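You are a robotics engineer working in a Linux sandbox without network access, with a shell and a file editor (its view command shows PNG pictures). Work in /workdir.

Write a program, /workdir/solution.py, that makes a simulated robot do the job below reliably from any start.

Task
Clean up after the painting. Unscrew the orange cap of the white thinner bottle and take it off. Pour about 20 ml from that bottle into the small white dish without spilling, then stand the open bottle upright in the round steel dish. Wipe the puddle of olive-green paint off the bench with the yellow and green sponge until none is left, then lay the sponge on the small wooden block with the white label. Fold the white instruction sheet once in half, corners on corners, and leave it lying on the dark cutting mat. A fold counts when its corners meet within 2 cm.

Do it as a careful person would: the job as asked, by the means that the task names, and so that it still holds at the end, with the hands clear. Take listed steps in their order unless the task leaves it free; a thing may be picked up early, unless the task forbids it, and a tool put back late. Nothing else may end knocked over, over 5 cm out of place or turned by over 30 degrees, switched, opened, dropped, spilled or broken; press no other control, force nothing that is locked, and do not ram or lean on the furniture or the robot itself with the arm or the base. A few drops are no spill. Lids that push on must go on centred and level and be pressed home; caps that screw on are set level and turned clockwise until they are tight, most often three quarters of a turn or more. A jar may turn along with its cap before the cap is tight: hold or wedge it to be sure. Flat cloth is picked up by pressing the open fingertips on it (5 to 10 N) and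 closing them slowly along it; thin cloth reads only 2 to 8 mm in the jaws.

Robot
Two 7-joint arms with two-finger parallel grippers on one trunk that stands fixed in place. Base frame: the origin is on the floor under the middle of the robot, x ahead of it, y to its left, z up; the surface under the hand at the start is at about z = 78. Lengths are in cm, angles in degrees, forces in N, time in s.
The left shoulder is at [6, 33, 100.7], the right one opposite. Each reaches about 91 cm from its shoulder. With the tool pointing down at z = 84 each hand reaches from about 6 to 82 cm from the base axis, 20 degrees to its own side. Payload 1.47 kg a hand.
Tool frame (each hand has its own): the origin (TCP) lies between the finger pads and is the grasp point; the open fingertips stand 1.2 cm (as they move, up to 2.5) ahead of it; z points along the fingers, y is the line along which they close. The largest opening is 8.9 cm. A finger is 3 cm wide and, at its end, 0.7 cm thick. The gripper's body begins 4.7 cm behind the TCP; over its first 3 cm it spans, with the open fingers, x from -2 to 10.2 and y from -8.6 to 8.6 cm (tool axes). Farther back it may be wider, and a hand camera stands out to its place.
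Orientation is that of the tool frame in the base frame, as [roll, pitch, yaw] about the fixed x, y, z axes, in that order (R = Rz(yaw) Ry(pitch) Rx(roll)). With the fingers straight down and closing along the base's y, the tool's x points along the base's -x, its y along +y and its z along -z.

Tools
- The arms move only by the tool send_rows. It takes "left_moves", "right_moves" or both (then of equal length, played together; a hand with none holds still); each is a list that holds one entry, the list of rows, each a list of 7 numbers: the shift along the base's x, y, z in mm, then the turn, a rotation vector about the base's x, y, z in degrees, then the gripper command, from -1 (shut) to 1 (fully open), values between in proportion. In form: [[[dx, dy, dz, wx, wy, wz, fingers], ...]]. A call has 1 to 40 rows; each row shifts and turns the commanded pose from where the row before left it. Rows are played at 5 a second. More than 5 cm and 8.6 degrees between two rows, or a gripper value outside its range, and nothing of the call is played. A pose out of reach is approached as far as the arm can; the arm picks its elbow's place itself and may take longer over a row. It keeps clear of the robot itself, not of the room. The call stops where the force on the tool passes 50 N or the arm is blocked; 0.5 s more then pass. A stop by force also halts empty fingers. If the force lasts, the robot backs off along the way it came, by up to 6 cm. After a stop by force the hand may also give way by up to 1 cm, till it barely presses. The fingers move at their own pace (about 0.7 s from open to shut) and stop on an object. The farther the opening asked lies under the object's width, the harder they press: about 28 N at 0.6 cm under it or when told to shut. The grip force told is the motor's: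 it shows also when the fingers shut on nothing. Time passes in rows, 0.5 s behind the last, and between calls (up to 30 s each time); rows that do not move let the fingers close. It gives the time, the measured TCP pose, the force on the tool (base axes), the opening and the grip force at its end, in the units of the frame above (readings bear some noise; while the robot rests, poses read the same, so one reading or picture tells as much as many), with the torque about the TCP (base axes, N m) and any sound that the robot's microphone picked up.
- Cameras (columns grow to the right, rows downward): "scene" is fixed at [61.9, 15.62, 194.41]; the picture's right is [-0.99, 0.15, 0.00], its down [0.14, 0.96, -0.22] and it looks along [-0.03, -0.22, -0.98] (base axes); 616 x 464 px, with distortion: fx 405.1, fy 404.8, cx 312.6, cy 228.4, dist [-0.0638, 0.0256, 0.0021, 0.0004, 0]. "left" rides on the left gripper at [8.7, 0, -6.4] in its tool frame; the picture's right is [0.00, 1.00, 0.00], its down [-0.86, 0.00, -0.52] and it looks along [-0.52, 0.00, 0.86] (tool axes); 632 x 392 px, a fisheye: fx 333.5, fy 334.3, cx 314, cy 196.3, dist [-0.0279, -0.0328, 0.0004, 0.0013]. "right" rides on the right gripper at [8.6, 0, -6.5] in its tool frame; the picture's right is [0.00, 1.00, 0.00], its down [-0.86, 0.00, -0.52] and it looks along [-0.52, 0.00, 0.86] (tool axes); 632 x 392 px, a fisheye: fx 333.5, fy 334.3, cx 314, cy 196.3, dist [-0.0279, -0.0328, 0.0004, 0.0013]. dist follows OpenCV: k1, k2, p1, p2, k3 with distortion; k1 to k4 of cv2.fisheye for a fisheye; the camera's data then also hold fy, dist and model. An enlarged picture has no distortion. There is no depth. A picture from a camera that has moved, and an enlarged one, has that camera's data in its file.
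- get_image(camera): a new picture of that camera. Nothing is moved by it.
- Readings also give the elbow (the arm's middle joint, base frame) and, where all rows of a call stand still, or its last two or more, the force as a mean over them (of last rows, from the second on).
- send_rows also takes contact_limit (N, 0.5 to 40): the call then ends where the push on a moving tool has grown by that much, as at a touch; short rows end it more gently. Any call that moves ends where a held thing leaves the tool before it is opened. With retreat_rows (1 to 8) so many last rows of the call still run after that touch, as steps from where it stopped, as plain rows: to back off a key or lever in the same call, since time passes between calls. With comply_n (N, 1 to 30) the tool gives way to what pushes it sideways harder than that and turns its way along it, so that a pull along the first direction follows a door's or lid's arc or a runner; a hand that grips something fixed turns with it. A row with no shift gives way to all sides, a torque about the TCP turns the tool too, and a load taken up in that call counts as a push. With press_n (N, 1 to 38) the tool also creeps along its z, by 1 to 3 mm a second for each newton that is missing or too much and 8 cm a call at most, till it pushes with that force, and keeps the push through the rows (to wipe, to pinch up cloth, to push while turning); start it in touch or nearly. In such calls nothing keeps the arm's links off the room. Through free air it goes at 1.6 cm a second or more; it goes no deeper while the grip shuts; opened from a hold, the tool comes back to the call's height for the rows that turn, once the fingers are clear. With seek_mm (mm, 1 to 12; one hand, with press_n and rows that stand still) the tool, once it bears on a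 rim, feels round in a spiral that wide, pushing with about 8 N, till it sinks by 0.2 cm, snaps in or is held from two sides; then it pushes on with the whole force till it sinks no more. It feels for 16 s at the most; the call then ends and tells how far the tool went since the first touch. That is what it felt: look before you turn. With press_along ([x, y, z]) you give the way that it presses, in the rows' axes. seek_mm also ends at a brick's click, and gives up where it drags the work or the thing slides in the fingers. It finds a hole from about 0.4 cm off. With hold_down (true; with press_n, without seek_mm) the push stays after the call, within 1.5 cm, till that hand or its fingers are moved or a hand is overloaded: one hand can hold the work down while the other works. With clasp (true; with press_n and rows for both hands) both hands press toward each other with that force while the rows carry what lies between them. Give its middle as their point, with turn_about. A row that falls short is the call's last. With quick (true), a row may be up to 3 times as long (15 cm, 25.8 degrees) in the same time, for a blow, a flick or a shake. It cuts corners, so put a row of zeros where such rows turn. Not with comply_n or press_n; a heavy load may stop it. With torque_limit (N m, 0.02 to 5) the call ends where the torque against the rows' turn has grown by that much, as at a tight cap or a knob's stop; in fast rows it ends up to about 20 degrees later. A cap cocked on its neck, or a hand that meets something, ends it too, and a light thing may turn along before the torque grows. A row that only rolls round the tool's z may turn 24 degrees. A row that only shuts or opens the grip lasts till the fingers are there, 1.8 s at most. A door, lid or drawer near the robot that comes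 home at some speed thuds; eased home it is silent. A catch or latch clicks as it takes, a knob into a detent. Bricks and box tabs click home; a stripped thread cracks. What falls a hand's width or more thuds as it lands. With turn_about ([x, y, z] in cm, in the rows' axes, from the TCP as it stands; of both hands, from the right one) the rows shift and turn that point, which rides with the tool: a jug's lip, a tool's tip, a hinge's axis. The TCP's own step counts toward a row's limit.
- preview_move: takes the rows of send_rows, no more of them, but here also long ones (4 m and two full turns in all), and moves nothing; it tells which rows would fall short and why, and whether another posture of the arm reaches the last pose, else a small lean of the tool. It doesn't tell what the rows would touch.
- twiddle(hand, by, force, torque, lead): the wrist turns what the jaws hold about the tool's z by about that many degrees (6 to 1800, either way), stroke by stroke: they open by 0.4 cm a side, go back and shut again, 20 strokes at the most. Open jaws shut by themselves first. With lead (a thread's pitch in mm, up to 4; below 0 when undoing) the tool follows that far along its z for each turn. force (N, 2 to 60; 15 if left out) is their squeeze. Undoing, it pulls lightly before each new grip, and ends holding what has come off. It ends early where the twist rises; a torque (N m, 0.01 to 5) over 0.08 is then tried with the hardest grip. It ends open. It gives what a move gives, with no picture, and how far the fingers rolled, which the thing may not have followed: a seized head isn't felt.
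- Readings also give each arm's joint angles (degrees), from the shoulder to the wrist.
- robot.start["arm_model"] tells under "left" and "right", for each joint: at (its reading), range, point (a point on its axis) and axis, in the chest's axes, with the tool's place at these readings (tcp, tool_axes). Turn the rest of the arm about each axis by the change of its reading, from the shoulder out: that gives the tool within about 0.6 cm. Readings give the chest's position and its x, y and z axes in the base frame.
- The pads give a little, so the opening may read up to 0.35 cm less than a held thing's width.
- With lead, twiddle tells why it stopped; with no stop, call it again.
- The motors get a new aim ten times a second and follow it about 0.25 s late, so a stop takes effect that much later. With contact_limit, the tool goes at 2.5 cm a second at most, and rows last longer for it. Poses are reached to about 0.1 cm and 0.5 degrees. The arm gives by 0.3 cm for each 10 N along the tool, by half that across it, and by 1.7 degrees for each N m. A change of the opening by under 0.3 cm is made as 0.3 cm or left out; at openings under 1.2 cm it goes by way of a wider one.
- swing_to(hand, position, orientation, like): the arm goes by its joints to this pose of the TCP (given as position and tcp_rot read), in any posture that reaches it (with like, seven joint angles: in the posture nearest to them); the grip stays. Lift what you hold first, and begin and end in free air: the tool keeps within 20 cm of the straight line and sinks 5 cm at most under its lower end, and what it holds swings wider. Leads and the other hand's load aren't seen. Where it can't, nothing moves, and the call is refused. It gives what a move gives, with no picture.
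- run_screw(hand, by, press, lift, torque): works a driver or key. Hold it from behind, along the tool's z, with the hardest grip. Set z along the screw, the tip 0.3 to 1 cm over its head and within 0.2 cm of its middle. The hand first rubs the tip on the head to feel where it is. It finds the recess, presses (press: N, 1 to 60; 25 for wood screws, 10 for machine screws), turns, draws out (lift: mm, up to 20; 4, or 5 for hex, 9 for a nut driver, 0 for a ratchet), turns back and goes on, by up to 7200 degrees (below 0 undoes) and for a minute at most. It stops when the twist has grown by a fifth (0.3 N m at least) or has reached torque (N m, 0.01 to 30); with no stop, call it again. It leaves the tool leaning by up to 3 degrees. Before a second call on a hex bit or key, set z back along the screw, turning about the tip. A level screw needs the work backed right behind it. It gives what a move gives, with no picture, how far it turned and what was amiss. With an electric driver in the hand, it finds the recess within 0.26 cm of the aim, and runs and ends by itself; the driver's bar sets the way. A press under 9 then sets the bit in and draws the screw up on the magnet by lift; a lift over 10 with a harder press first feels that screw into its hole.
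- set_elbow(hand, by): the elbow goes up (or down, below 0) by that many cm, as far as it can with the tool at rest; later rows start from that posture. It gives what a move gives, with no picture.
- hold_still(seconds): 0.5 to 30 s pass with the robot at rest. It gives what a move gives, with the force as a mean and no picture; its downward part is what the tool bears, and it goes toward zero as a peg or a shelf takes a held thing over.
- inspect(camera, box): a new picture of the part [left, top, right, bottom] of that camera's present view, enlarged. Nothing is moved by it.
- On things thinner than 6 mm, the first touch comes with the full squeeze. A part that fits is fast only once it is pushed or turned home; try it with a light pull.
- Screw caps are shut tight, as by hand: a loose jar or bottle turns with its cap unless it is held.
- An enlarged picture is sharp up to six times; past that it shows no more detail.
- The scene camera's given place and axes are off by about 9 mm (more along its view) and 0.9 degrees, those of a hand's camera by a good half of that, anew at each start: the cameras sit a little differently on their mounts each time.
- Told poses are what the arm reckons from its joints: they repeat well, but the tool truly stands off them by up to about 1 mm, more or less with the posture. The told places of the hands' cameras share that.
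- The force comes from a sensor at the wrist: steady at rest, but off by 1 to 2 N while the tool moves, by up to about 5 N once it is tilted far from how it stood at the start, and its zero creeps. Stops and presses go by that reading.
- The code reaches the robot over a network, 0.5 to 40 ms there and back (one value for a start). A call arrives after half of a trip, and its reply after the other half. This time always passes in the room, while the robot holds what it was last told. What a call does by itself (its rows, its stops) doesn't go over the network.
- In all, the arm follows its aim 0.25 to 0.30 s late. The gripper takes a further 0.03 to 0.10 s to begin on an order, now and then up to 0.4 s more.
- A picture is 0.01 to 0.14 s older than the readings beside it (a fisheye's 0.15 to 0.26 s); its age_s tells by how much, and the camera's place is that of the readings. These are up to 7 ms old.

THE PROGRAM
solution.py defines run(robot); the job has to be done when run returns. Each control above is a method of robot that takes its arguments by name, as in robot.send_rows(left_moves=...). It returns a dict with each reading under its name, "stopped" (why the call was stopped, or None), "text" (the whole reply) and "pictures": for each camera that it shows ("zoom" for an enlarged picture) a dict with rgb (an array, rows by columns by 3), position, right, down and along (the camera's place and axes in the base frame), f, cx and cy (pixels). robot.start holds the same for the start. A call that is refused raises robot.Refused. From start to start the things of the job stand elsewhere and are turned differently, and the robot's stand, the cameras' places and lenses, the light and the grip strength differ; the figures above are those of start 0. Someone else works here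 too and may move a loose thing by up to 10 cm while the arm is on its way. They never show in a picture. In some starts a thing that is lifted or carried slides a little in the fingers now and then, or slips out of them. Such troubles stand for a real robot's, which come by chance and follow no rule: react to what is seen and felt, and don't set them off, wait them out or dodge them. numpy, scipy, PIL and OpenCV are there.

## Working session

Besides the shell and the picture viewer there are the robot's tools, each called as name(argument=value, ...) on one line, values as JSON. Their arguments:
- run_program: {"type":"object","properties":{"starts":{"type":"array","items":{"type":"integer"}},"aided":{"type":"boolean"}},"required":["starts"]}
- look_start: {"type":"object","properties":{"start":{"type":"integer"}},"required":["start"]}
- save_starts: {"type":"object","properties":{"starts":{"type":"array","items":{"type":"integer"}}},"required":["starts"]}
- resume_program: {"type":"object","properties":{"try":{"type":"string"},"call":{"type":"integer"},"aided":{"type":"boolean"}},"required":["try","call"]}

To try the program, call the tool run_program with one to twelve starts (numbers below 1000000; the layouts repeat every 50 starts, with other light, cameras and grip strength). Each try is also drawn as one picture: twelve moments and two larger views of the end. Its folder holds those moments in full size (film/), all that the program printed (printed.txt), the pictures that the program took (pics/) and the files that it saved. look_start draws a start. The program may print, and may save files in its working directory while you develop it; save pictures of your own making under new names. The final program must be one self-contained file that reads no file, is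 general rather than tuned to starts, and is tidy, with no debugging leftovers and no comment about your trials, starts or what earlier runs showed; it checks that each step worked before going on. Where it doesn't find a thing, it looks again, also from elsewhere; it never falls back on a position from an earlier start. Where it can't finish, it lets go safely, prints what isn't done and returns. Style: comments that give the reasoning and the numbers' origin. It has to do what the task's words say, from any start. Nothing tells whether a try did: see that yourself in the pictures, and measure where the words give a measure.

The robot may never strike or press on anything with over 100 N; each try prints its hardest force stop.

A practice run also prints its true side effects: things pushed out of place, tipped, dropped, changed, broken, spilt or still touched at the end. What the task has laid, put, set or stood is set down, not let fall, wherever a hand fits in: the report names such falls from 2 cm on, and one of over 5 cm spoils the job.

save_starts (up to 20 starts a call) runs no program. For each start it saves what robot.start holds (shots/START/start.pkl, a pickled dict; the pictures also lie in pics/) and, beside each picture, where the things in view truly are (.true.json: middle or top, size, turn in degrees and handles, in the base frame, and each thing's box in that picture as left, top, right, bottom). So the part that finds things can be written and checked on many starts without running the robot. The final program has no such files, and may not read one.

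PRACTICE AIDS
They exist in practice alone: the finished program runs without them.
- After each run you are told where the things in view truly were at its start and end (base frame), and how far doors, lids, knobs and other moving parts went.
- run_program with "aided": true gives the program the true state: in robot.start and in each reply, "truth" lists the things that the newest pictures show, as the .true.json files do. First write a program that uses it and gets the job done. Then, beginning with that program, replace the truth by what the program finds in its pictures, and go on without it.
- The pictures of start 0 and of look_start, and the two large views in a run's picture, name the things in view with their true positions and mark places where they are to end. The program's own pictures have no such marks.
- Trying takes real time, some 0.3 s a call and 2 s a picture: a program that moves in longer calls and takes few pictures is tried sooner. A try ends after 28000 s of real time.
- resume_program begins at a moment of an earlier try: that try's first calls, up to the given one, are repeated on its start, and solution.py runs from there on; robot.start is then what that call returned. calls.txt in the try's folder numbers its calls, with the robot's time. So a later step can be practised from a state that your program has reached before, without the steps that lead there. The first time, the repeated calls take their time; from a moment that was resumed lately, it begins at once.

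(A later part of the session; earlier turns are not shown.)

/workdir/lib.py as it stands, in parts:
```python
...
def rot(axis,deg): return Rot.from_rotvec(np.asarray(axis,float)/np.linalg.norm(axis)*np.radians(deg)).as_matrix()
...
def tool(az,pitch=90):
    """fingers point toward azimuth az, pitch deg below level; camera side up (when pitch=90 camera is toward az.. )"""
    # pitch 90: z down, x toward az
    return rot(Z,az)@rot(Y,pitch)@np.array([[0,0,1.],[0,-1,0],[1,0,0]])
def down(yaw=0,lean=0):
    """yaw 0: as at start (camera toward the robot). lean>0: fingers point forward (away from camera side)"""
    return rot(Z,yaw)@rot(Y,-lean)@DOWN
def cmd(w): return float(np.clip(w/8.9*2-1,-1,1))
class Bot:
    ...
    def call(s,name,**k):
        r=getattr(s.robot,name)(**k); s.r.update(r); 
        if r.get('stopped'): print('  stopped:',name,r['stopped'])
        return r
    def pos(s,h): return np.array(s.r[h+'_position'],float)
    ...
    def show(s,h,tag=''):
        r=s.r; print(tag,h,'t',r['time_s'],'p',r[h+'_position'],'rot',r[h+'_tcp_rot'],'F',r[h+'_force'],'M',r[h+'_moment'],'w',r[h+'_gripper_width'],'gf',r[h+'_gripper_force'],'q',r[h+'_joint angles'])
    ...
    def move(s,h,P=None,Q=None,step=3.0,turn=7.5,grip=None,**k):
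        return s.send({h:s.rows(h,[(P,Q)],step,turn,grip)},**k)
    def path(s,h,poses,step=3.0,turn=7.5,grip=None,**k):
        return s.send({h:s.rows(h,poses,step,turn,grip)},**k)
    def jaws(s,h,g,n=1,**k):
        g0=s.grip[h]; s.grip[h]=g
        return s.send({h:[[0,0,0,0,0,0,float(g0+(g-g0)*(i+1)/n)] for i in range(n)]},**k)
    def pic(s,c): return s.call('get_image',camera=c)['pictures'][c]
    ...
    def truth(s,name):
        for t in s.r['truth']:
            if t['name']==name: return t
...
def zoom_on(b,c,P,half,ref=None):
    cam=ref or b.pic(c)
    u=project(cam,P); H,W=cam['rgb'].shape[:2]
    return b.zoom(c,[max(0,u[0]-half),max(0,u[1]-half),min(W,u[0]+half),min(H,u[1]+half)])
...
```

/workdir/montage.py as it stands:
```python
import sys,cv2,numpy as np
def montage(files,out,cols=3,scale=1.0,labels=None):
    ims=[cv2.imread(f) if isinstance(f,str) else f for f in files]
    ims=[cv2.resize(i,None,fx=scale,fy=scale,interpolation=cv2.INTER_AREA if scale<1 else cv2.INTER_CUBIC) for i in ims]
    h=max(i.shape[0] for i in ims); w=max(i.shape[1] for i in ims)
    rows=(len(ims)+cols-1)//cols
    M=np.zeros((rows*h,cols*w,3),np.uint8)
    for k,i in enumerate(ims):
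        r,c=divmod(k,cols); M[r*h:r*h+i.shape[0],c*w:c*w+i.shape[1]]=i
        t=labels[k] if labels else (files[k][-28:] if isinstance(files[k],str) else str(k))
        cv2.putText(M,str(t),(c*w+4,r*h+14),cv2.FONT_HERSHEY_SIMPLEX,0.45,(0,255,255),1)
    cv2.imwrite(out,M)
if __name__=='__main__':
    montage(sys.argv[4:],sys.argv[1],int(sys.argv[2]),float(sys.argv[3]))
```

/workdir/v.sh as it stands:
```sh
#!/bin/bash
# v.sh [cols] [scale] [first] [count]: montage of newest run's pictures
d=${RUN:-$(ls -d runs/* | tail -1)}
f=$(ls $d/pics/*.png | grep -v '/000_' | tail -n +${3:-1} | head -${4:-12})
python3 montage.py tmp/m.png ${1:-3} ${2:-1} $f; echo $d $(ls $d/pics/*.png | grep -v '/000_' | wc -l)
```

run_program(starts=[2], aided=true)

```text
start 2: the program ran to its end; ended at 55 s after 19 calls; force stops 0; side effects: thinner is still touched; thinner/cap is still touched; sponge was laid on the spill, not wiped over it; picture: runs/015_start2/film.png
truly, at the start (base frame, cm): thinner bottle middle [35.0, -14.1, 83.8], turned 107.0 degrees; white mixing dish middle [31.5, 2.5, 79.1], turned 33.0 degrees; dish top [53.1, 35.6, 79.4], turned 154.0 degrees; sponge middle [40.3, 26.0, 79.6]; wooden display base middle [34.3, -33.2, 78.9], turned -143.0 degrees; instruction sheet middle [70.7, 2.5, 78.3], its own corners [[55.2, 11.8, 78.0], [56.7, -8.9, 78.0], [86.1, -6.8, 78.3], [84.6, 13.9, 78.4]], 100% lying open; cutting mat top [80.3, 3.8, 78.3], turned -90.0 degrees; thinner cap middle [35.0, -14.1, 89.2], turned 107.0 degrees; steel parts dish middle [53.1, 35.6, 80.1], turned 154.0 degrees; timer dial middle [62.5, -33.5, 82.8], turned to 0.0 degrees (shut 0.0, open 355.0); narrow sprue middle [74.8, 25.7, 78.7], turned -90.0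 degrees; kitchen timer middle [62.5, -33.5, 79.7], turned -90.0 degrees; black computer mouse middle [68.0, -21.9, 80.1], turned -87.0 degrees; left mouse button middle [70.3, -20.0, 81.0], turned to -0.0 degrees (shut 0.0, open 2.0)
truly, at the end (base frame, cm): thinner bottle middle [42.0, 0.0, 91.9], turned 106.0 degrees; white mixing dish middle [31.5, 2.5, 79.1], turned 33.0 degrees; dish top [53.1, 35.6, 79.4], turned 154.0 degrees; sponge middle [40.3, 26.0, 79.6]; wooden display base middle [34.3, -33.2, 78.9], turned -143.0 degrees; instruction sheet middle [70.7, 2.5, 78.3], its own corners [[55.2, 11.8, 78.0], [56.7, -8.9, 78.0], [86.1, -6.8, 78.3], [84.6, 13.9, 78.4]], 100% lying open; cutting mat top [80.3, 3.8, 78.3], turned -90.0 degrees; thinner cap middle [42.0, 0.0, 98.1], turned 105.0 degrees; black computer mouse middle [68.0, -21.9, 80.1], turned -87.0 degrees; curved black tubing middle [70.0, 18.8, 78.4]; left mouse button middle [70.3, -20.0, 81.0], turned to -0.0 degrees (shut 0.0, open 2.0); scroll wheel middle [71.2, -21.8, 80.2], turned to 0.0 degrees (shut 0.0, open 360.0); right mouse button middle [70.6, -23.5, 81.0], turned to -0.0 degrees (shut 0.0, open 2.0); steel parts dish middle [53.1, 35.6, 80.1], turned 154.0 degrees; timer dial middle [62.5, -33.5, 82.8], turned to 0.0 degrees (shut 0.0, open 355.0); kitchen timer middle [62.5, -33.5, 79.7], turned -90.0 degrees
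truly, parts that move: timer dial turns from 0 (shut) to 355 (open) degrees: 0 at the start, 0 to 0 on the way, 0 at the end; left mouse button turns from 0 (shut) to 2 (open) degrees: -0 at the start, -0 to -0 on the way, -0 at the end; tweezer leg turns from 0 (shut) to 6 (open) degrees: -0 at the start, -0 to -0 on the way, -0 at the end; right mouse button turns from 0 (shut) to 2 (open) degrees: -0 at the start, -0 to -0 on the way, -0 at the end; scroll wheel turns from 0 (shut) to 360 (open) degrees: 0 at the start, 0 to 0 on the way, 0 at the end
to uniquely determine all angles.
time_s: 24.0
left_position: [42.03, -0.07, 99.1]
left_tcp_rot: [-179.9, 0.1, -45.0]
left_force: [0.0, -0.1, -0.7]
left_moment: [0.02, 0.01, 0.0]
left_gripper_width: 2.57
left_gripper_force: 28.3
left_joint angles: [92.2, 4.7, -51.2, 109.4, 3.9, 67.9, -5.4]
left_elbow: [9.89, 27.2, 129.59]
right_position: [36.21, -6.88, 91.51]
right_tcp_rot: [-38.4, -89.8, -91.5]
right_force: [0.3, 0.2, -0.8]
right_moment: [0.09, -0.08, 0.01]
right_gripper_width: 8.87
right_gripper_force: 0.1
right_joint angles: [127.2, -93.7, -124.2, 173.1, -34.6, -71.3, -89.6]
right_elbow: [26.99, -53.49, 95.9]
chest position: [0.01, 0.02, 100.7]
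chest axes: [[1.0, 0.0, 0.0], [0.0, 1.0, 0.0], [0.0, 0.0, 1.0]]
[0.34, 0.22, -0.76]
 right t 31.1 p [42.0, 0.01, 91.52] rot [155.9, -89.6, 73.7] F [1.3, -0.5, 0.1] M [0.02, -0.07, 0.02] w 4.32 gf 27.4 q [142.0, -97.5, -111.0, 157.5, -22.1, -71.4, -89.3]
 left t 31.1 p [42.0, 0.02, 99.14] rot [-180.0, 0.1, -45.0] F [-1.1, 0.5, -1.5] M [0.15, 0.08, -0.01] w 2.57 gf 27.9 q [92.3, 4.4, -51.2, 109.6, 3.7, 67.8, -5.3]
{'name': 'thinner bottle', 'centre': [42.0, 0.0, 91.8], 'size': [4.4, 4.4, 11.6], 'yaw': 107.0, 'tilt': 1, 'foot_top_z': [86.0, 97.6]}
{'name': 'thinner cap', 'centre': [42.0, 0.0, 97.2], 'size': [2.6, 2.6, 1.4], 'yaw': 107.0, 'tilt': 1, 'foot_top_z': [96.5, 97.9]}
  stopped: twiddle it has come off its thread and is still held
time_s: 54.9
left_position: [41.97, -0.06, 99.98]
left_tcp_rot: [-179.2, 0.3, 133.4]
left_force: [0.0, 0.3, -0.1]
left_moment: [-0.04, 0.01, -0.01]
left_gripper_width: 2.57
left_gripper_force: 27.7
left_joint angles: [74.8, 2.7, -33.2, 108.9, 2.5, 68.7, 174.1]
left_elbow: [10.29, 28.21, 129.79]
right_position: [41.97, 0.05, 91.58]
right_tcp_rot: [91.4, -89.9, 138.2]
right_force: [-0.1, 0.2, -1.9]
right_moment: [0.13, -0.1, -0.02]
right_gripper_width: 4.32
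right_gripper_force: 28.3
right_joint angles: [142.1, -97.6, -111.1, 157.4, -22.7, -71.4, -89.3]
right_elbow: [31.7, -46.8, 94.9]
chest position: [0.01, 0.02, 100.7]
chest axes: [[1.0, 0.0, 0.0], [0.0, 1.0, 0.0], [0.0, 0.0, 1.0]]
fingers rolled: -380.0
strokes: 3
stopped: it has come off its thread and is still held
{'name': 'thinner bottle', 'centre': [42.0, 0.0, 91.9], 'size': [4.4, 4.4, 11.6], 'yaw': 106.0, 'tilt': 0, 'foot_top_z': [86.1, 97.7]}
{'name': 'thinner cap', 'centre': [42.0, 0.0, 98.1], 'size': [2.6, 2.6, 1.4], 'yaw': 105.0, 'tilt': 1, 'foot_top_z': [97.4, 98.8]}
```

```bash
cd /workdir && head -20 runs/015_start2/printed.txt; grep -n "mean force" runs/015_start2/printed.txt; cat runs/015_start2/calls.txt | cut -c1-150; ./v.sh 3 1
```

```text
{'name': 'thinner bottle', 'centre': [35.0, -14.1, 83.8], 'size': [4.4, 4.4, 11.6], 'yaw': 107.0, 'tilt': 0, 'foot_top_z': [78.0, 89.6]}
{'name': 'thinner cap', 'centre': [35.0, -14.1, 89.2], 'size': [2.6, 2.6, 1.4], 'yaw': 107.0, 'tilt': 0, 'foot_top_z': [88.5, 89.9]}
{'name': 'white mixing dish', 'centre': [31.5, 2.5, 79.1], 'size': [6.8, 6.6, 2.3], 'yaw': 33.0, 'tilt': 0, 'foot_top_z': [78.0, 80.3]}
time_s: 12.3
left_position: [35.0, -14.05, 91.16]
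left_tcp_rot: [-180.0, 0.1, -45.0]
left_force: [-0.1, 0.2, 0.2]
left_mean force: [-0.05, 0.13, 0.17]
left_moment: [-0.04, -0.01, 0.01]
left_gripper_width: 5.0
left_gripper_force: 0.1
left_joint angles: [95.4, 24.4, -43.0, 101.6, 18.7, 61.6, 0.8]
left_elbow: [8.1, 17.09, 125.79]
right_position: [34.96, -39.96, 105.01]
right_tcp_rot: [-180.0, 0.0, 180.0]
right_force: [-0.4, 0.0, -0.1]
right_mean force: [-0.31, 0.01, -0.02]
right_moment: [0.0, -0.06, 0.01]
right_gripper_width: 8.87
right_gripper_force: 0.0
8:left_mean force: [-0.05, 0.13, 0.17]
17:right_mean force: [-0.31, 0.01, -0.02]
1 2.4 s send_rows
2 7.2 s send_rows
3 8.7 s send_rows
4 8.7 s get_image
5 12.3 s hold_still
6 13.4 s send_rows
7 14.8 s send_rows
8 18.3 s hold_still
9 20.1 s send_rows
10 24.0 s swing_to
11 24.0 s get_image
12 24.0 s inspect
13 27.6 s hold_still
14 29.3 s send_rows
15 29.3 s get_image
16 29.3 s get_image
17 31.1 s send_rows
18 54.9 s twiddle
19 54.9 s get_image
runs/015_start2 6
```

View /workdir/tmp/m.png

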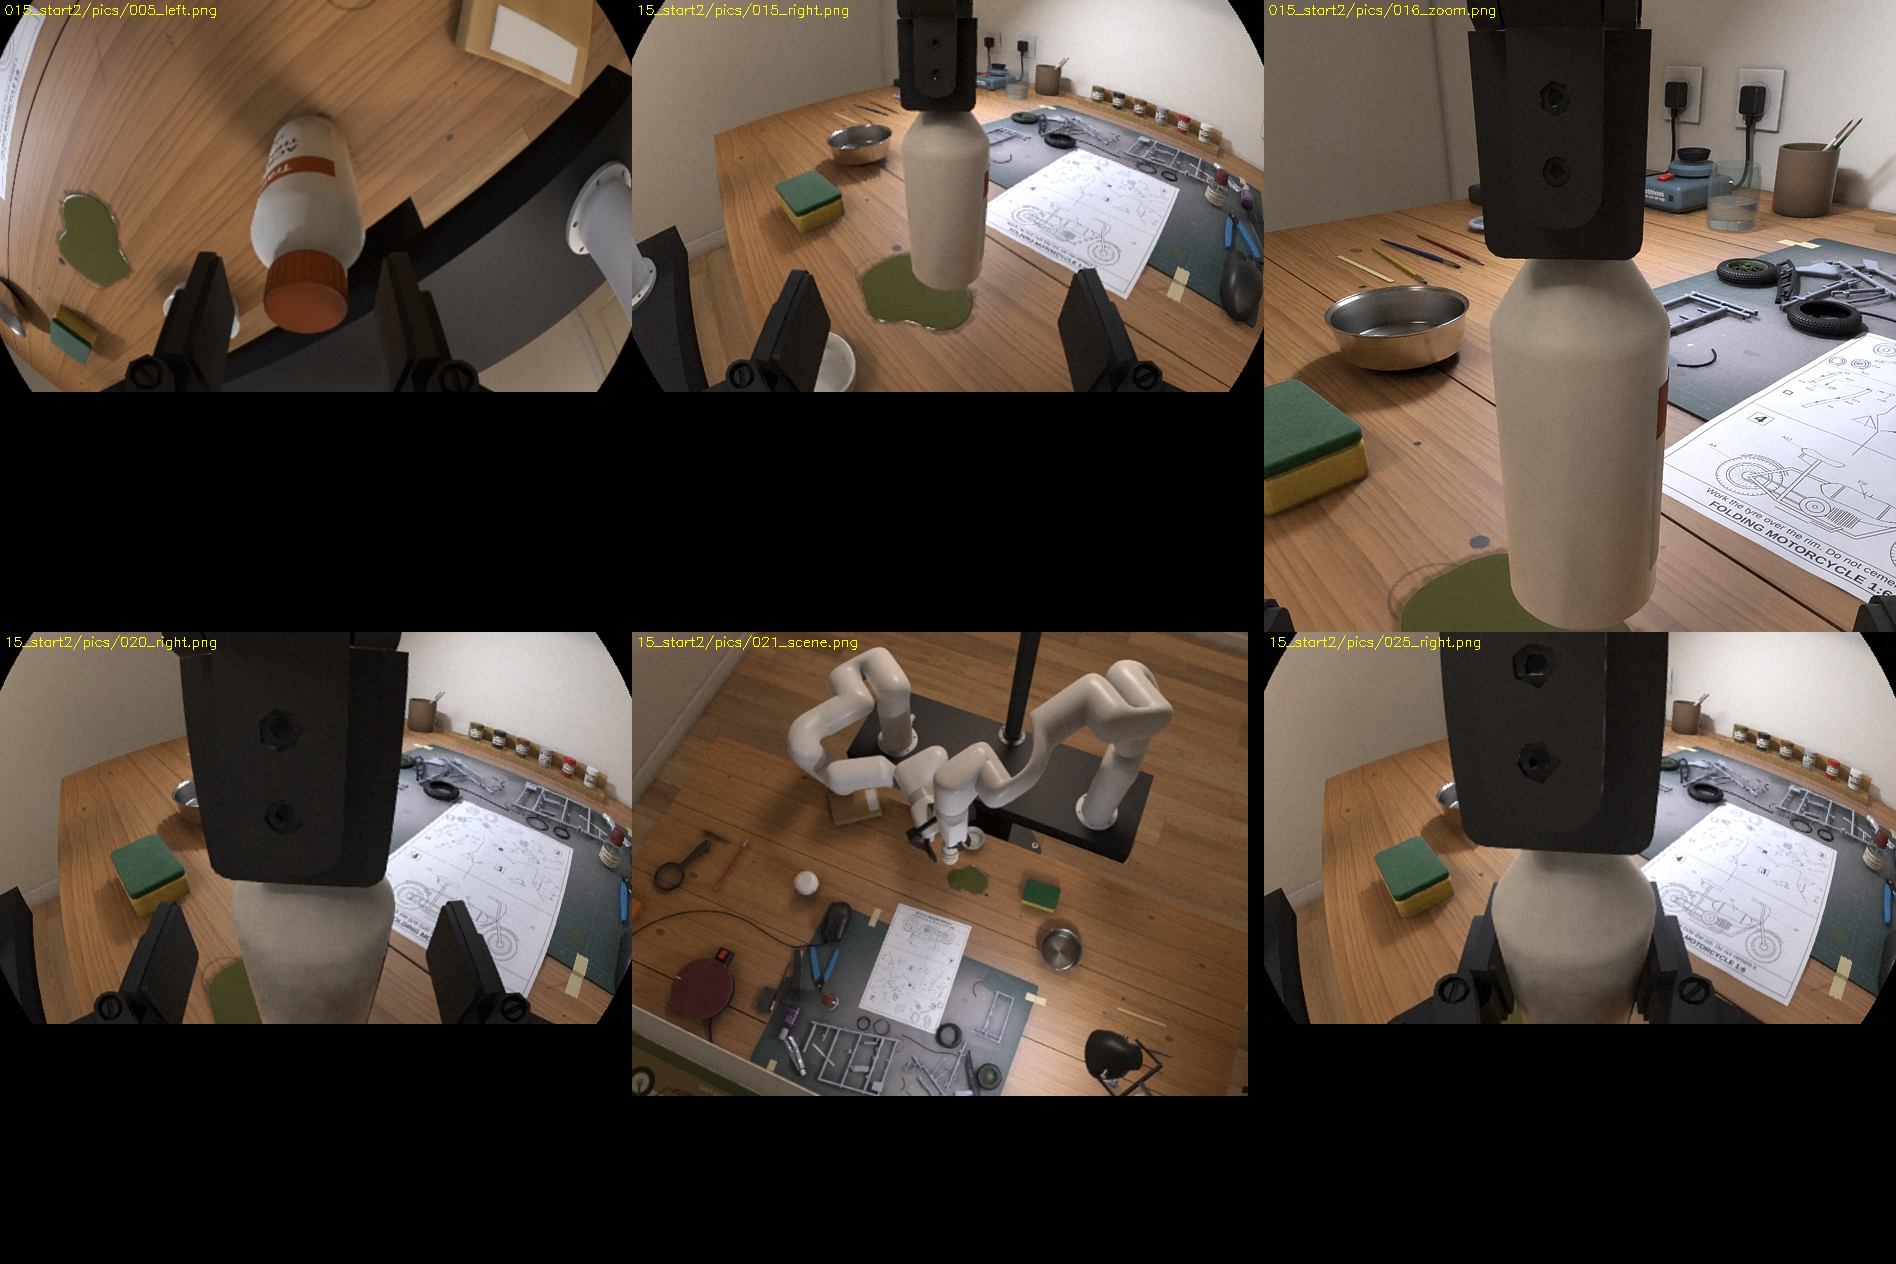

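```bash
cd /workdir && grep -n "^\[" runs/015_start2/printed.txt; cat > solution.py <<'E'
import sys; sys.path.insert(0,'/workdir')
from lib import *
def run(robot):
    b=Bot(robot)
    d=np.array([31.5,2.5,78.])
    b.move('left',b.pos('left')+Z*4,step=1.5); cam=b.pic('right')
    b.move('left',[36,20,95],down(250)); b.move('left',[32,16,82],down(180))
    b.move('left',[32,16,79],step=0.5,contact_limit=3); b.show('left')
    b.jaws('left',cmd(4.5)); b.move('left',[32,16,92]); b.move('left',[40,35,105])
    L=np.array([6.1,0,1.0]); az=55; a=rot(Z,az)@X
    def pose(th,z):
        R=tool(az,th); return d-a*1.0+Z*(z-78)-R@L,R
    b.path('right',[(b.pos('right')+Z*2,tool(50,20)),pose(45,93),pose(60,87)]); b.show('right')
    def weigh(t=4):
        b.call('hold_still',seconds=t); return np.array(b.r['right_mean force'])
    print('w0',weigh(6)); cam=b.pic('right'); zoom_on(b,'right',d+Z*1,90,cam)
    for th in range(64,92,3):
        b.move('right',*pose(th,87-min(th-60,20)*0.125),turn=1.5)
        F=weigh(3); print(th,F,b.r['right_moment'],b.r['text'].split('\n')[-1])
        cam=b.pic('right')
        print([ (k,v) for n in ['thinner bottle','white mixing dish'] for k,v in b.truth(n).items() if k not in('size','name','yaw','box','foot_top_z')])
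    b.move('right',*pose(60,87)); print('w1',weigh(6)); zoom_on(b,'right',d+Z*1,90)
E
```

```text
27:[0.25, -0.1, -0.79]
49:[0.34, 0.22, -0.76]
```

resume_program(try="015_start2", call=19, aided=true)

```text
start 2: the program ran to its end; ended at 131 s after 46 calls; force stops 0; side effects: thinner tipped; thinner is still touched; sponge was laid on the spill, not wiped over it; picture: runs/016_start2/film.png
truly, at the start (base frame, cm): thinner bottle middle [35.0, -14.1, 83.8], turned 107.0 degrees; white mixing dish middle [31.5, 2.5, 79.1], turned 33.0 degrees; dish top [53.1, 35.6, 79.4], turned 154.0 degrees; sponge middle [40.3, 26.0, 79.6]; wooden display base middle [34.3, -33.2, 78.9], turned -143.0 degrees; instruction sheet middle [70.7, 2.5, 78.3], its own corners [[55.2, 11.8, 78.0], [56.7, -8.9, 78.0], [86.1, -6.8, 78.3], [84.6, 13.9, 78.4]], 100% lying open; cutting mat top [80.3, 3.8, 78.3], turned -90.0 degrees; thinner cap middle [35.0, -14.1, 89.2], turned 107.0 degrees; steel parts dish middle [53.1, 35.6, 80.1], turned 154.0 degrees; timer dial middle [62.5, -33.5, 82.8], turned to 0.0 degrees (shut 0.0, open 355.0); narrow sprue middle [74.8, 25.7, 78.7], turned -90.0 degrees; kitchen timer middle [62.5, -33.5, 79.7], turned -90.0 degrees; black computer mouse middle [68.0, -21.9, 80.1], turned -87.0 degrees; left mouse button middle [70.3, -20.0, 81.0], turned to -0.0 degrees (shut 0.0, open 2.0)
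truly, at the end (base frame, cm): thinner bottle middle [27.7, -2.9, 85.0], turned 126.0 degrees; white mixing dish middle [31.5, 2.5, 79.1], turned 33.0 degrees; dish top [53.1, 35.6, 79.4], turned 154.0 degrees; sponge middle [40.3, 26.0, 79.6]; wooden display base middle [34.3, -33.2, 78.9], turned -143.0 degrees; instruction sheet middle [70.7, 2.5, 78.3], its own corners [[55.2, 11.8, 78.0], [56.7, -8.9, 78.0], [86.1, -6.8, 78.3], [84.6, 13.9, 78.4]], 100% lying open; cutting mat top [80.3, 3.8, 78.3], turned -90.0 degrees; thinner cap middle [31.9, 16.0, 78.7], turned -28.0 degrees; steel parts dish middle [53.1, 35.6, 80.1], turned 154.0 degrees; wooden stirrer middle [60.7, 60.5, 78.1], turned -88.0 degrees; lamp head middle [79.0, 46.8, 117.3], turned to 0.0 degrees (shut -25.0, open 45.0); yellow paint brush middle [64.2, 59.0, 78.2], turned -96.0 degrees; narrow sprue middle [74.8, 25.7, 78.7], turned -90.0 degrees; black computer mouse middle [68.0, -21.9, 80.1], turned -87.0 degrees
truly, parts that move: timer dial turns from 0 (shut) to 355 (open) degrees: 0 at the start, 0 to 0 on the way, 0 at the end; left mouse button turns from 0 (shut) to 2 (open) degrees: -0 at the start, -0 to -0 on the way, -0 at the end; tweezer leg turns from 0 (shut) to 6 (open) degrees: -0 at the start, -0 to -0 on the way, -0 at the end; right mouse button turns from 0 (shut) to 2 (open) degrees: -0 at the start, -0 to -0 on the way, -0 at the end; scroll wheel turns from 0 (shut) to 360 (open) degrees: 0 at the start, 0 to 0 on the way, 0 at the end; lamp head turns from -25 (shut) to 45 (open) degrees: 0 at the start, 0 to 0 on the way, 0 at the end
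d): the force on the tool changed by as much as was asked; the commanded pose now lies on the row's line, as far along as the tool got
 left t 62.8 p [32.04, 15.97, 80.58] rot [179.8, -0.1, -0.2] F [0.1, 0.7, 1.8] M [-0.03, 0.05, -0.03] w 2.57 gf 28.0 q [93.1, -24.9, -66.0, 158.5, -38.0, 38.4, 60.5]
 right t 70.1 p [27.6, -3.07, 84.82] rot [179.8, -30.1, 55.2] F [-0.4, -0.3, -1.0] M [0.06, -0.07, 0.0] w 4.32 gf 27.2 q [157.1, -61.1, -77.6, 156.4, 80.5, -65.3, -89.7]
w0 [-0.44 -0.27 -0.88]
64 [-0.62 -0.2  -0.98] [0.04, -0.11, -0.02] chest axes: [[1.0, 0.0, 0.0], [0.0, 1.0, 0.0], [0.0, 0.0, 1.0]]
[('centre', [27.7, -2.9, 84.8]), ('tilt', 64), ('centre', [31.5, 2.5, 79.1]), ('tilt', 0)]
67 [-0.32 -0.33 -0.79] [0.04, -0.05, 0.0] chest axes: [[1.0, 0.0, 0.0], [0.0, 1.0, 0.0], [0.0, 0.0, 1.0]]
[('centre', [27.7, -3.0, 84.8]), ('tilt', 67), ('centre', [31.5, 2.5, 79.1]), ('tilt', 0)]
70 [-0.48 -0.11 -0.89] [0.03, -0.06, -0.01] chest axes: [[1.0, 0.0, 0.0], [0.0, 1.0, 0.0], [0.0, 0.0, 1.0]]
[('centre', [27.6, -3.2, 84.8]), ('tilt', 70), ('centre', [31.5, 2.5, 79.1]), ('tilt', 0)]
73 [-0.72  0.02 -0.75] [0.0, -0.12, -0.03] chest axes: [[1.0, 0.0, 0.0], [0.0, 1.0, 0.0], [0.0, 0.0, 1.0]]
[('centre', [27.5, -3.1, 84.7]), ('tilt', 73), ('centre', [31.5, 2.5, 79.1]), ('tilt', 0)]
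76 [-0.42 -0.14 -0.86] [0.03, -0.05, 0.0] chest axes: [[1.0, 0.0, 0.0], [0.0, 1.0, 0.0], [0.0, 0.0, 1.0]]
[('centre', [27.6, -3.1, 84.6]), ('tilt', 77), ('centre', [31.5, 2.5, 79.1]), ('tilt', 0)]
79 [-0.61 -0.03 -0.9 ] [0.01, -0.1, -0.01] chest axes: [[1.0, 0.0, 0.0], [0.0, 1.0, 0.0], [0.0, 0.0, 1.0]]
[('centre', [27.5, -3.2, 84.5]), ('tilt', 79), ('centre', [31.5, 2.5, 79.1]), ('tilt', 0)]
82 [-0.84  0.06 -0.71] [0.03, -0.14, -0.02] chest axes: [[1.0, 0.0, 0.0], [0.0, 1.0, 0.0], [0.0, 0.0, 1.0]]
[('centre', [27.6, -3.1, 84.8]), ('tilt', 82), ('centre', [31.5, 2.5, 79.1]), ('tilt', 0)]
85 [-0.79 -0.03 -0.92] [0.03, -0.11, 0.0] chest axes: [[1.0, 0.0, 0.0], [0.0, 1.0, 0.0], [0.0, 0.0, 1.0]]
[('centre', [27.6, -3.1, 85.0]), ('tilt', 86), ('centre', [31.5, 2.5, 79.1]), ('tilt', 0)]
88 [-0.73  0.14 -0.94] [-0.02, -0.1, -0.01] chest axes: [[1.0, 0.0, 0.0], [0.0, 1.0, 0.0], [0.0, 0.0, 1.0]]
[('centre', [27.6, -3.1, 85.4]), ('tilt', 88), ('centre', [31.5, 2.5, 79.1]), ('tilt', 0)]
91 [-0.58  0.14 -0.54] [-0.01, -0.09, -0.01] chest axes: [[1.0, 0.0, 0.0], [0.0, 1.0, 0.0], [0.0, 0.0, 1.0]]
[('centre', [27.7, -3.1, 85.7]), ('tilt', 91), ('centre', [31.5, 2.5, 79.1]), ('tilt', 0)]
w1 [-0.65  0.06 -0.49]
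```

```bash
cd /workdir && ./v.sh 3 1 1 15
```

```text
runs/016_start2 16
```

View /workdir/tmp/m.png

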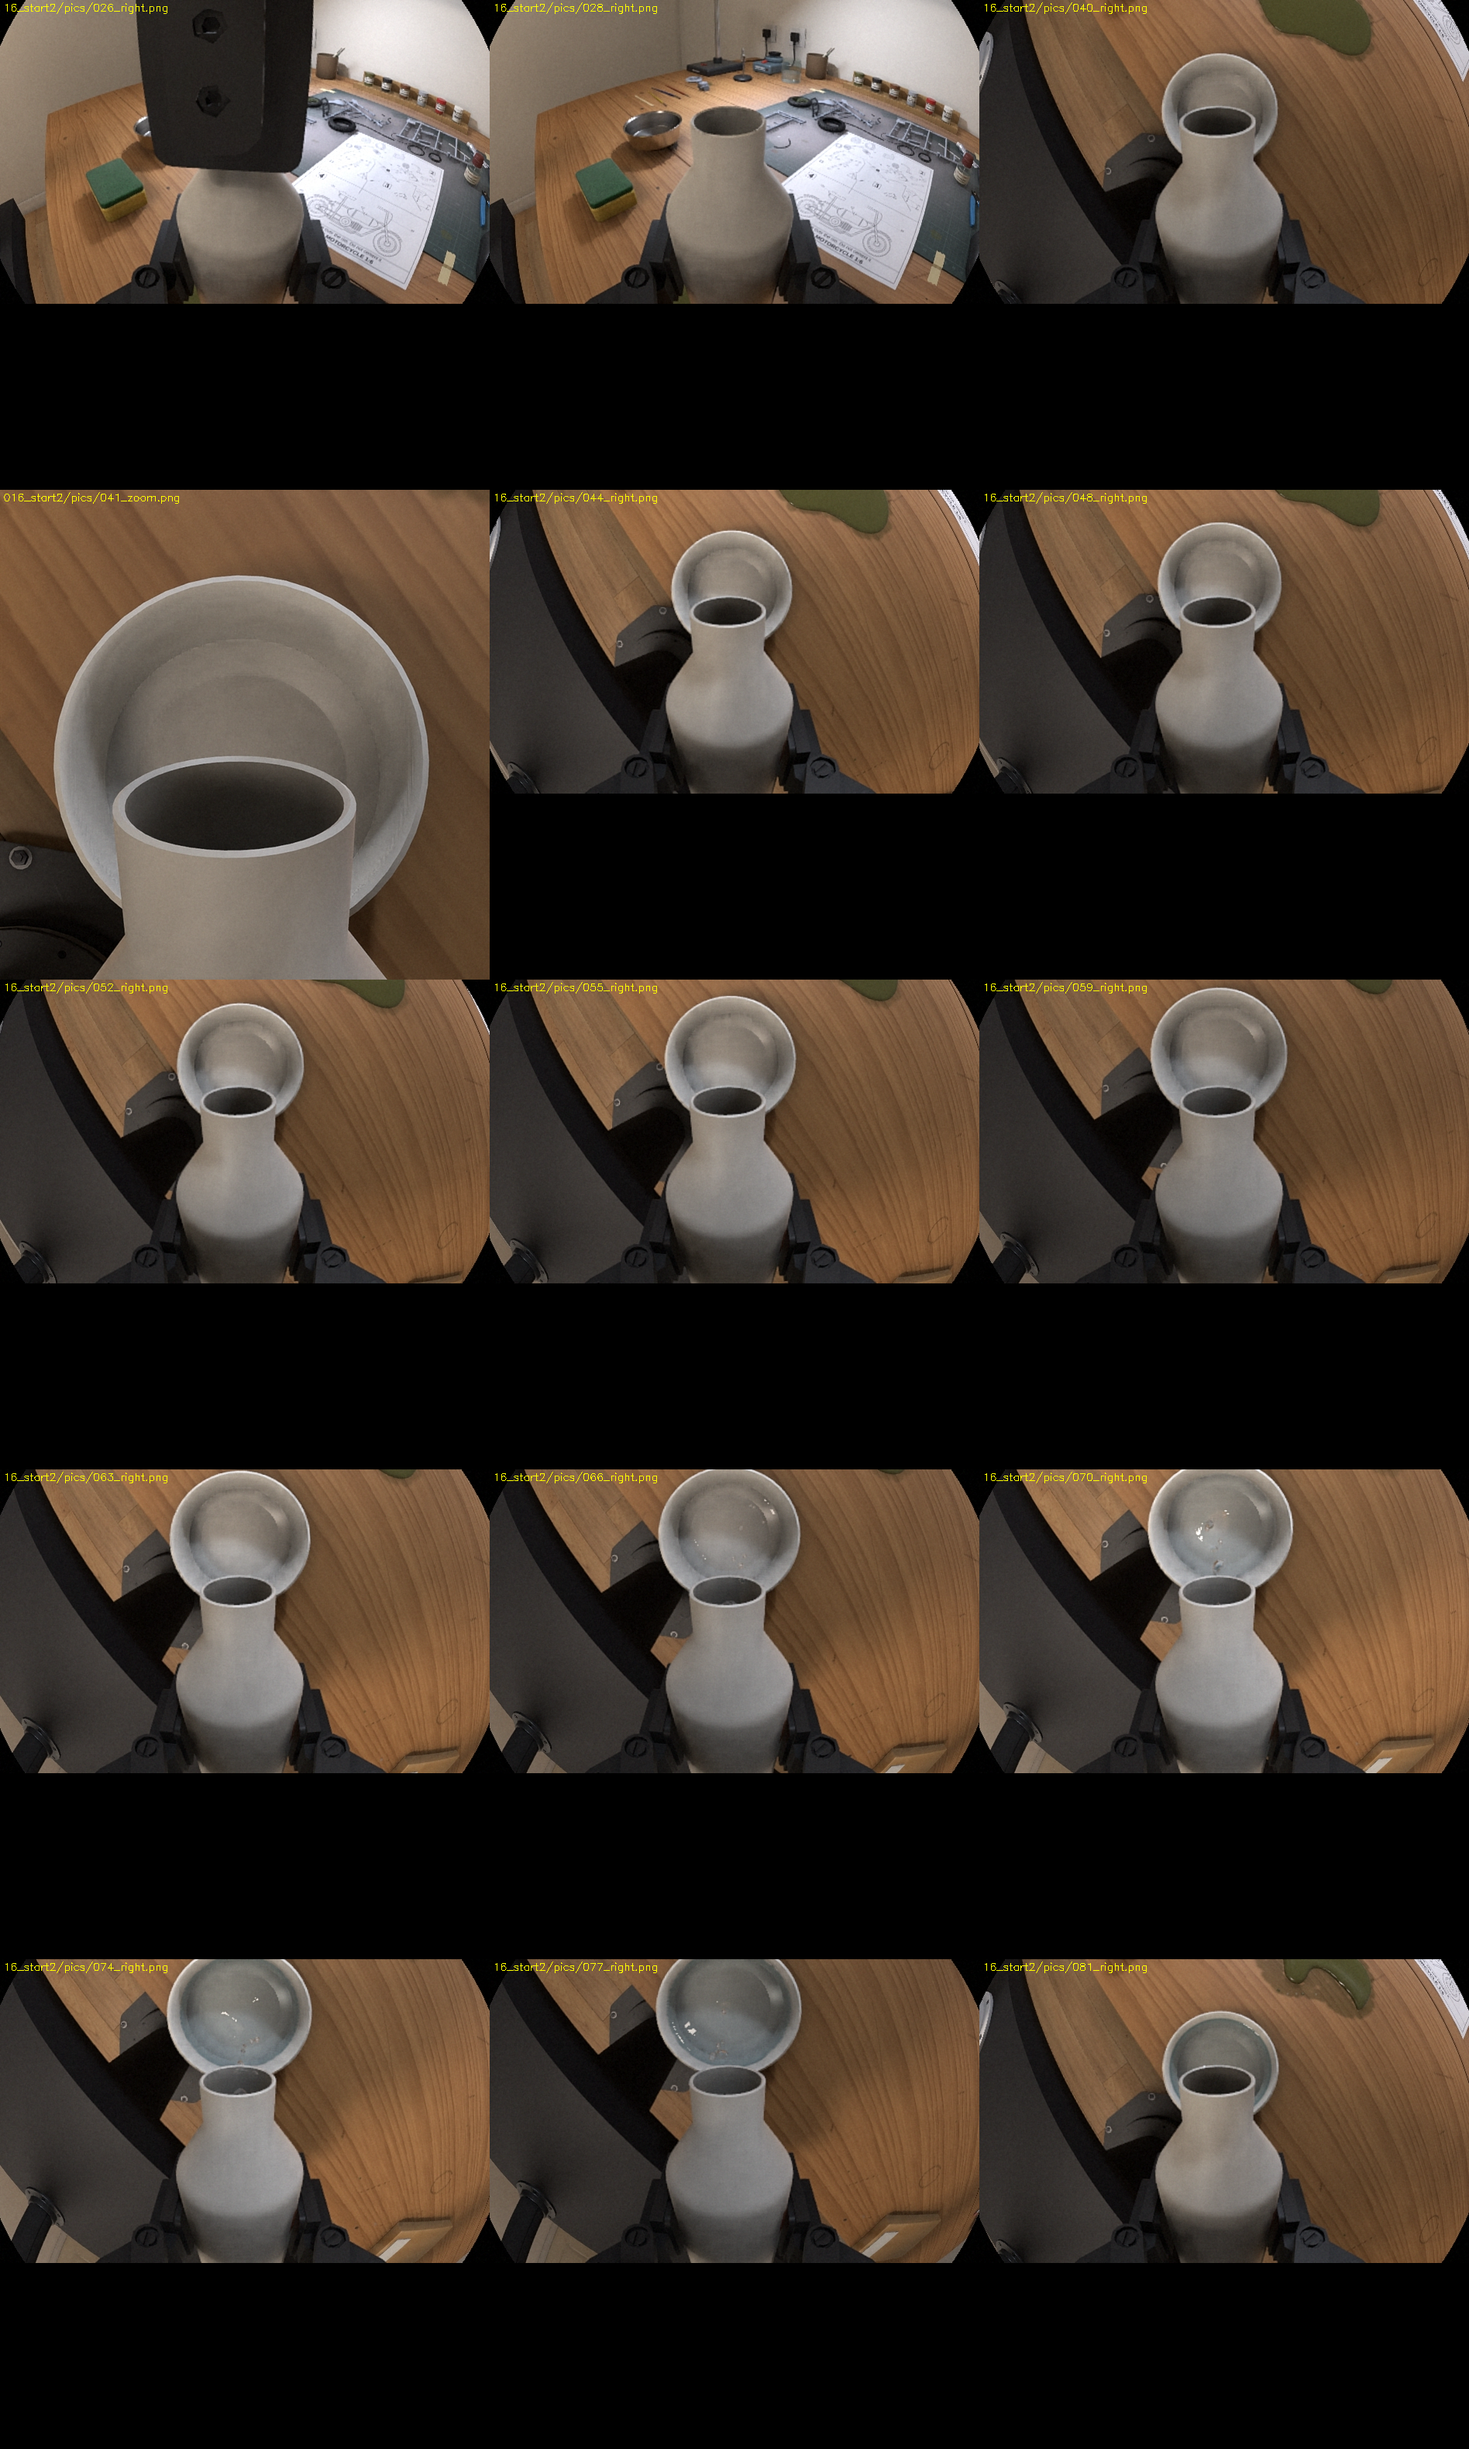

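```bash
cd /workdir && ls runs/016_start2/pics/*.png runs/016_start2/film | tail -22; python3 - <<'E'
import cv2,numpy as np
d='/workdir/runs/016_start2/pics/'
import glob
f=sorted(glob.glob(d+'*.png'))
a=cv2.imread(d+'040_right.png')[0:130,330:560]; b=cv2.imread(d+'081_right.png')[0:130,330:560]
z=cv2.imread(f[-1]); z0=cv2.imread(d+'041_zoom.png')
top=np.hstack([cv2.resize(a,(632,357)),cv2.resize(b,(632,357))])
cv2.imwrite('/workdir/tmp/m.png',np.vstack([top,np.hstack([z0,z])]))
E
```

```text
runs/016_start2/pics/059_right.png
runs/016_start2/pics/063_right.png
runs/016_start2/pics/066_right.png
runs/016_start2/pics/070_right.png
runs/016_start2/pics/074_right.png
runs/016_start2/pics/077_right.png
runs/016_start2/pics/081_right.png
runs/016_start2/pics/082_zoom.png

runs/016_start2/film:
00_0s.png
01_12s.png
02_18s.png
03_29s.png
04_61s.png
05_68s.png
06_82s.png
07_90s.png
08_104s.png
09_118s.png
10_124s.png
11_131s.png
```

View /workdir/tmp/m.png

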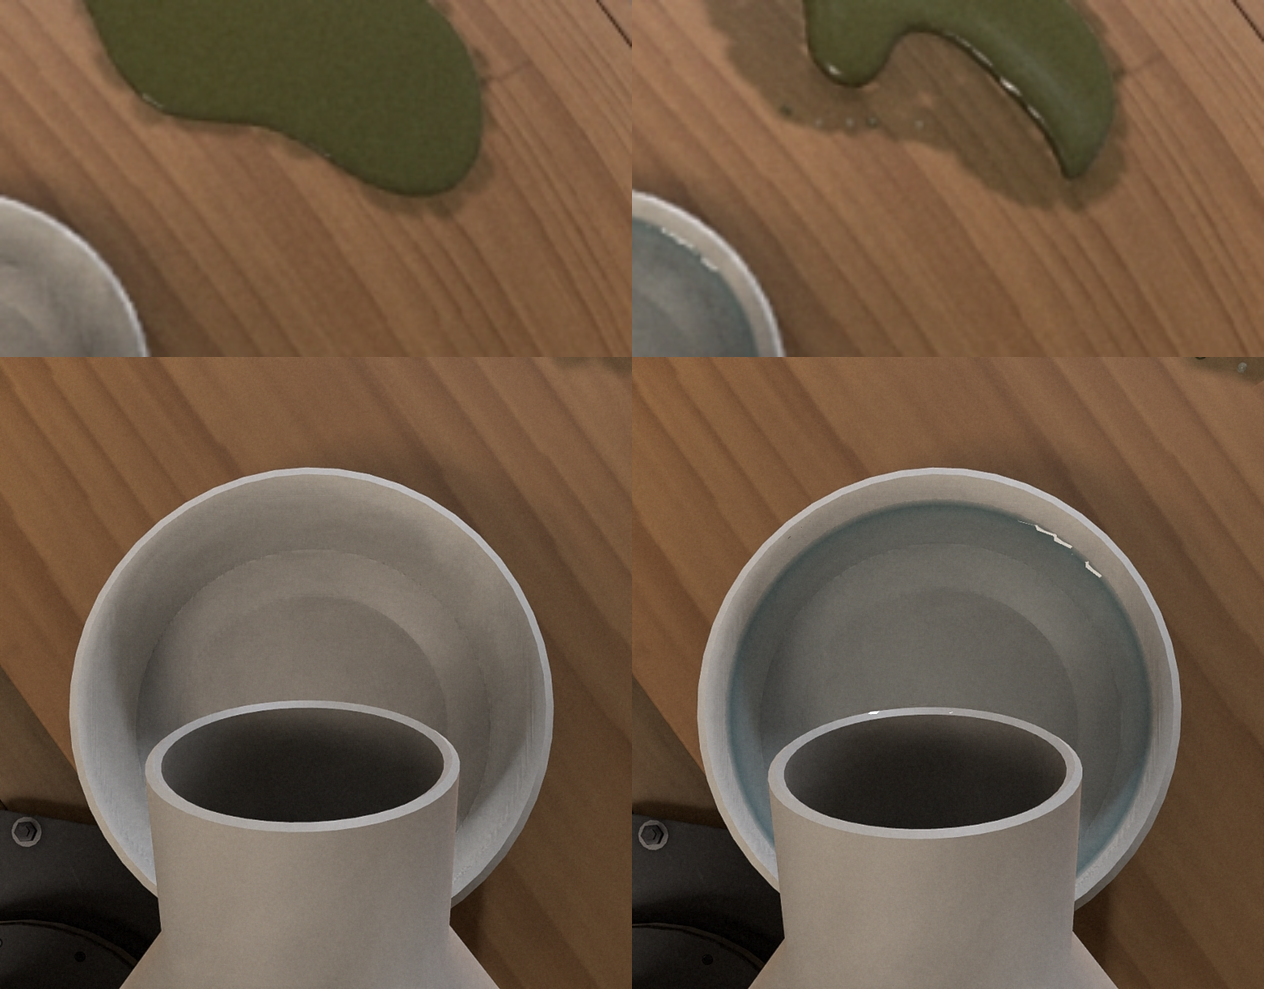

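View /workdir/runs/016_start2/film.png

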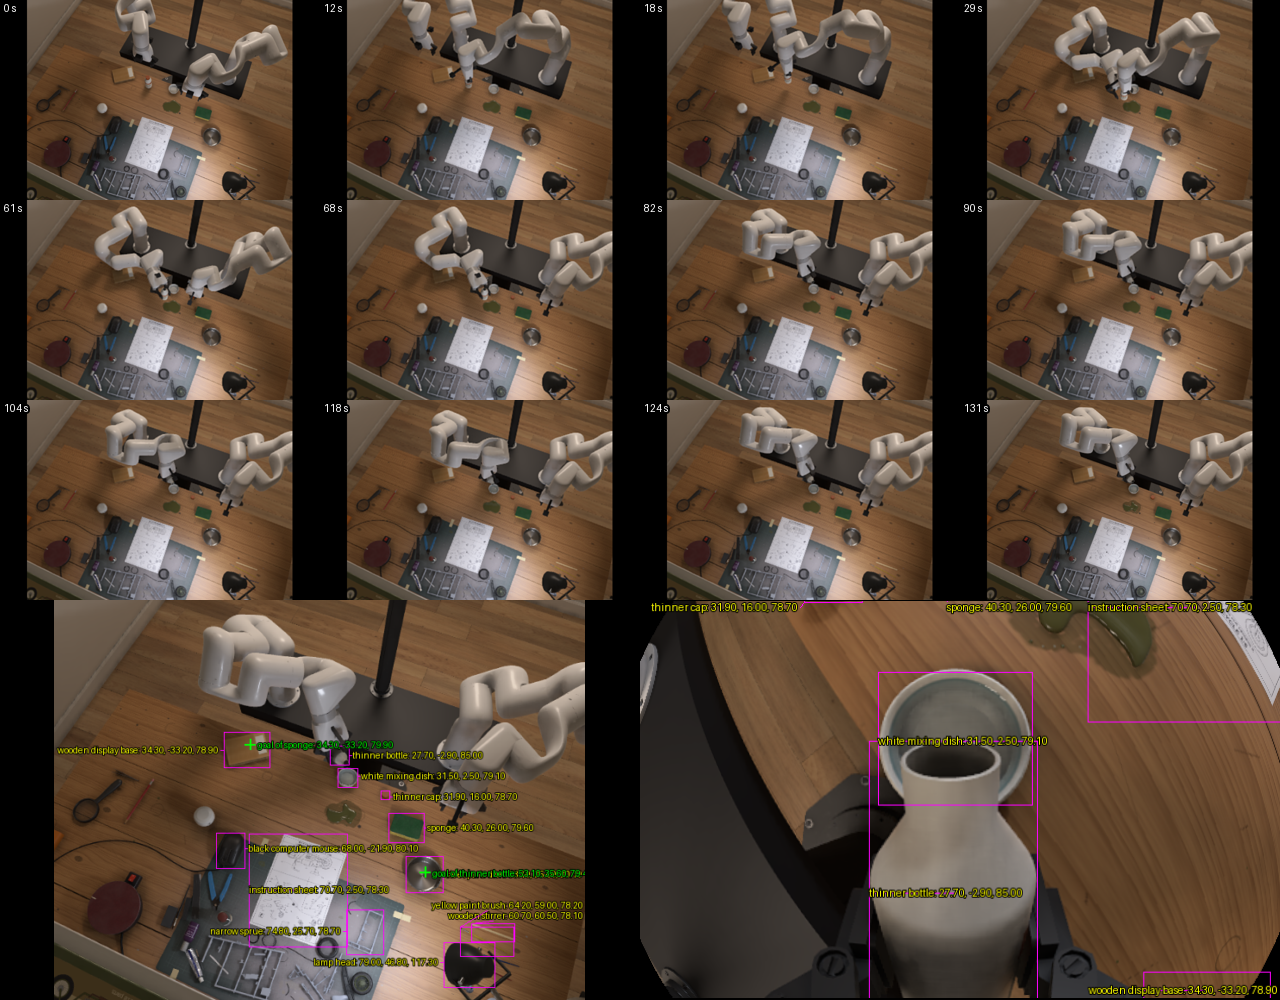

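```bash
cd /workdir && cat > tmp/prof.py <<'E'
import sys; sys.path.insert(0,'/workdir')
from lib import *
import json
from scipy.optimize import least_squares
from scipy.ndimage import map_coordinates, gaussian_filter
def load(p):
    c=json.load(open(p+'.json'))
    for k in ['position','right','down','along']: c[k]=np.array(c[k])
    c['rgb']=cv2.imread(p+'.png')[:,:,::-1].copy(); return c
if __name__=='__main__':
    d='/workdir/runs/016_start2/pics/'
    c=load(d+'041_zoom'); print({k:v for k,v in c.items() if k!='rgb'})
    g=cv2.cvtColor(c['rgb'],cv2.COLOR_RGB2GRAY).astype(float)
    e=np.clip((gaussian_filter(g,1.2)-gaussian_filter(g,8))*12+128,0,255).astype(np.uint8)
    cv2.imwrite('/workdir/tmp/m.png',cv2.resize(e,None,fx=2,fy=2))
E
python3 tmp/prof.py
```

```text
{'position': array([30.03,  0.38, 94.78]), 'right': array([ 0.82, -0.57,  0.  ]), 'down': array([-0.57, -0.82,  0.02]), 'along': array([-0.01, -0.02, -1.  ]), 'f': 1047.9, 'cx': 323.3, 'cy': 531.4, 'age_s': 0.212}
```

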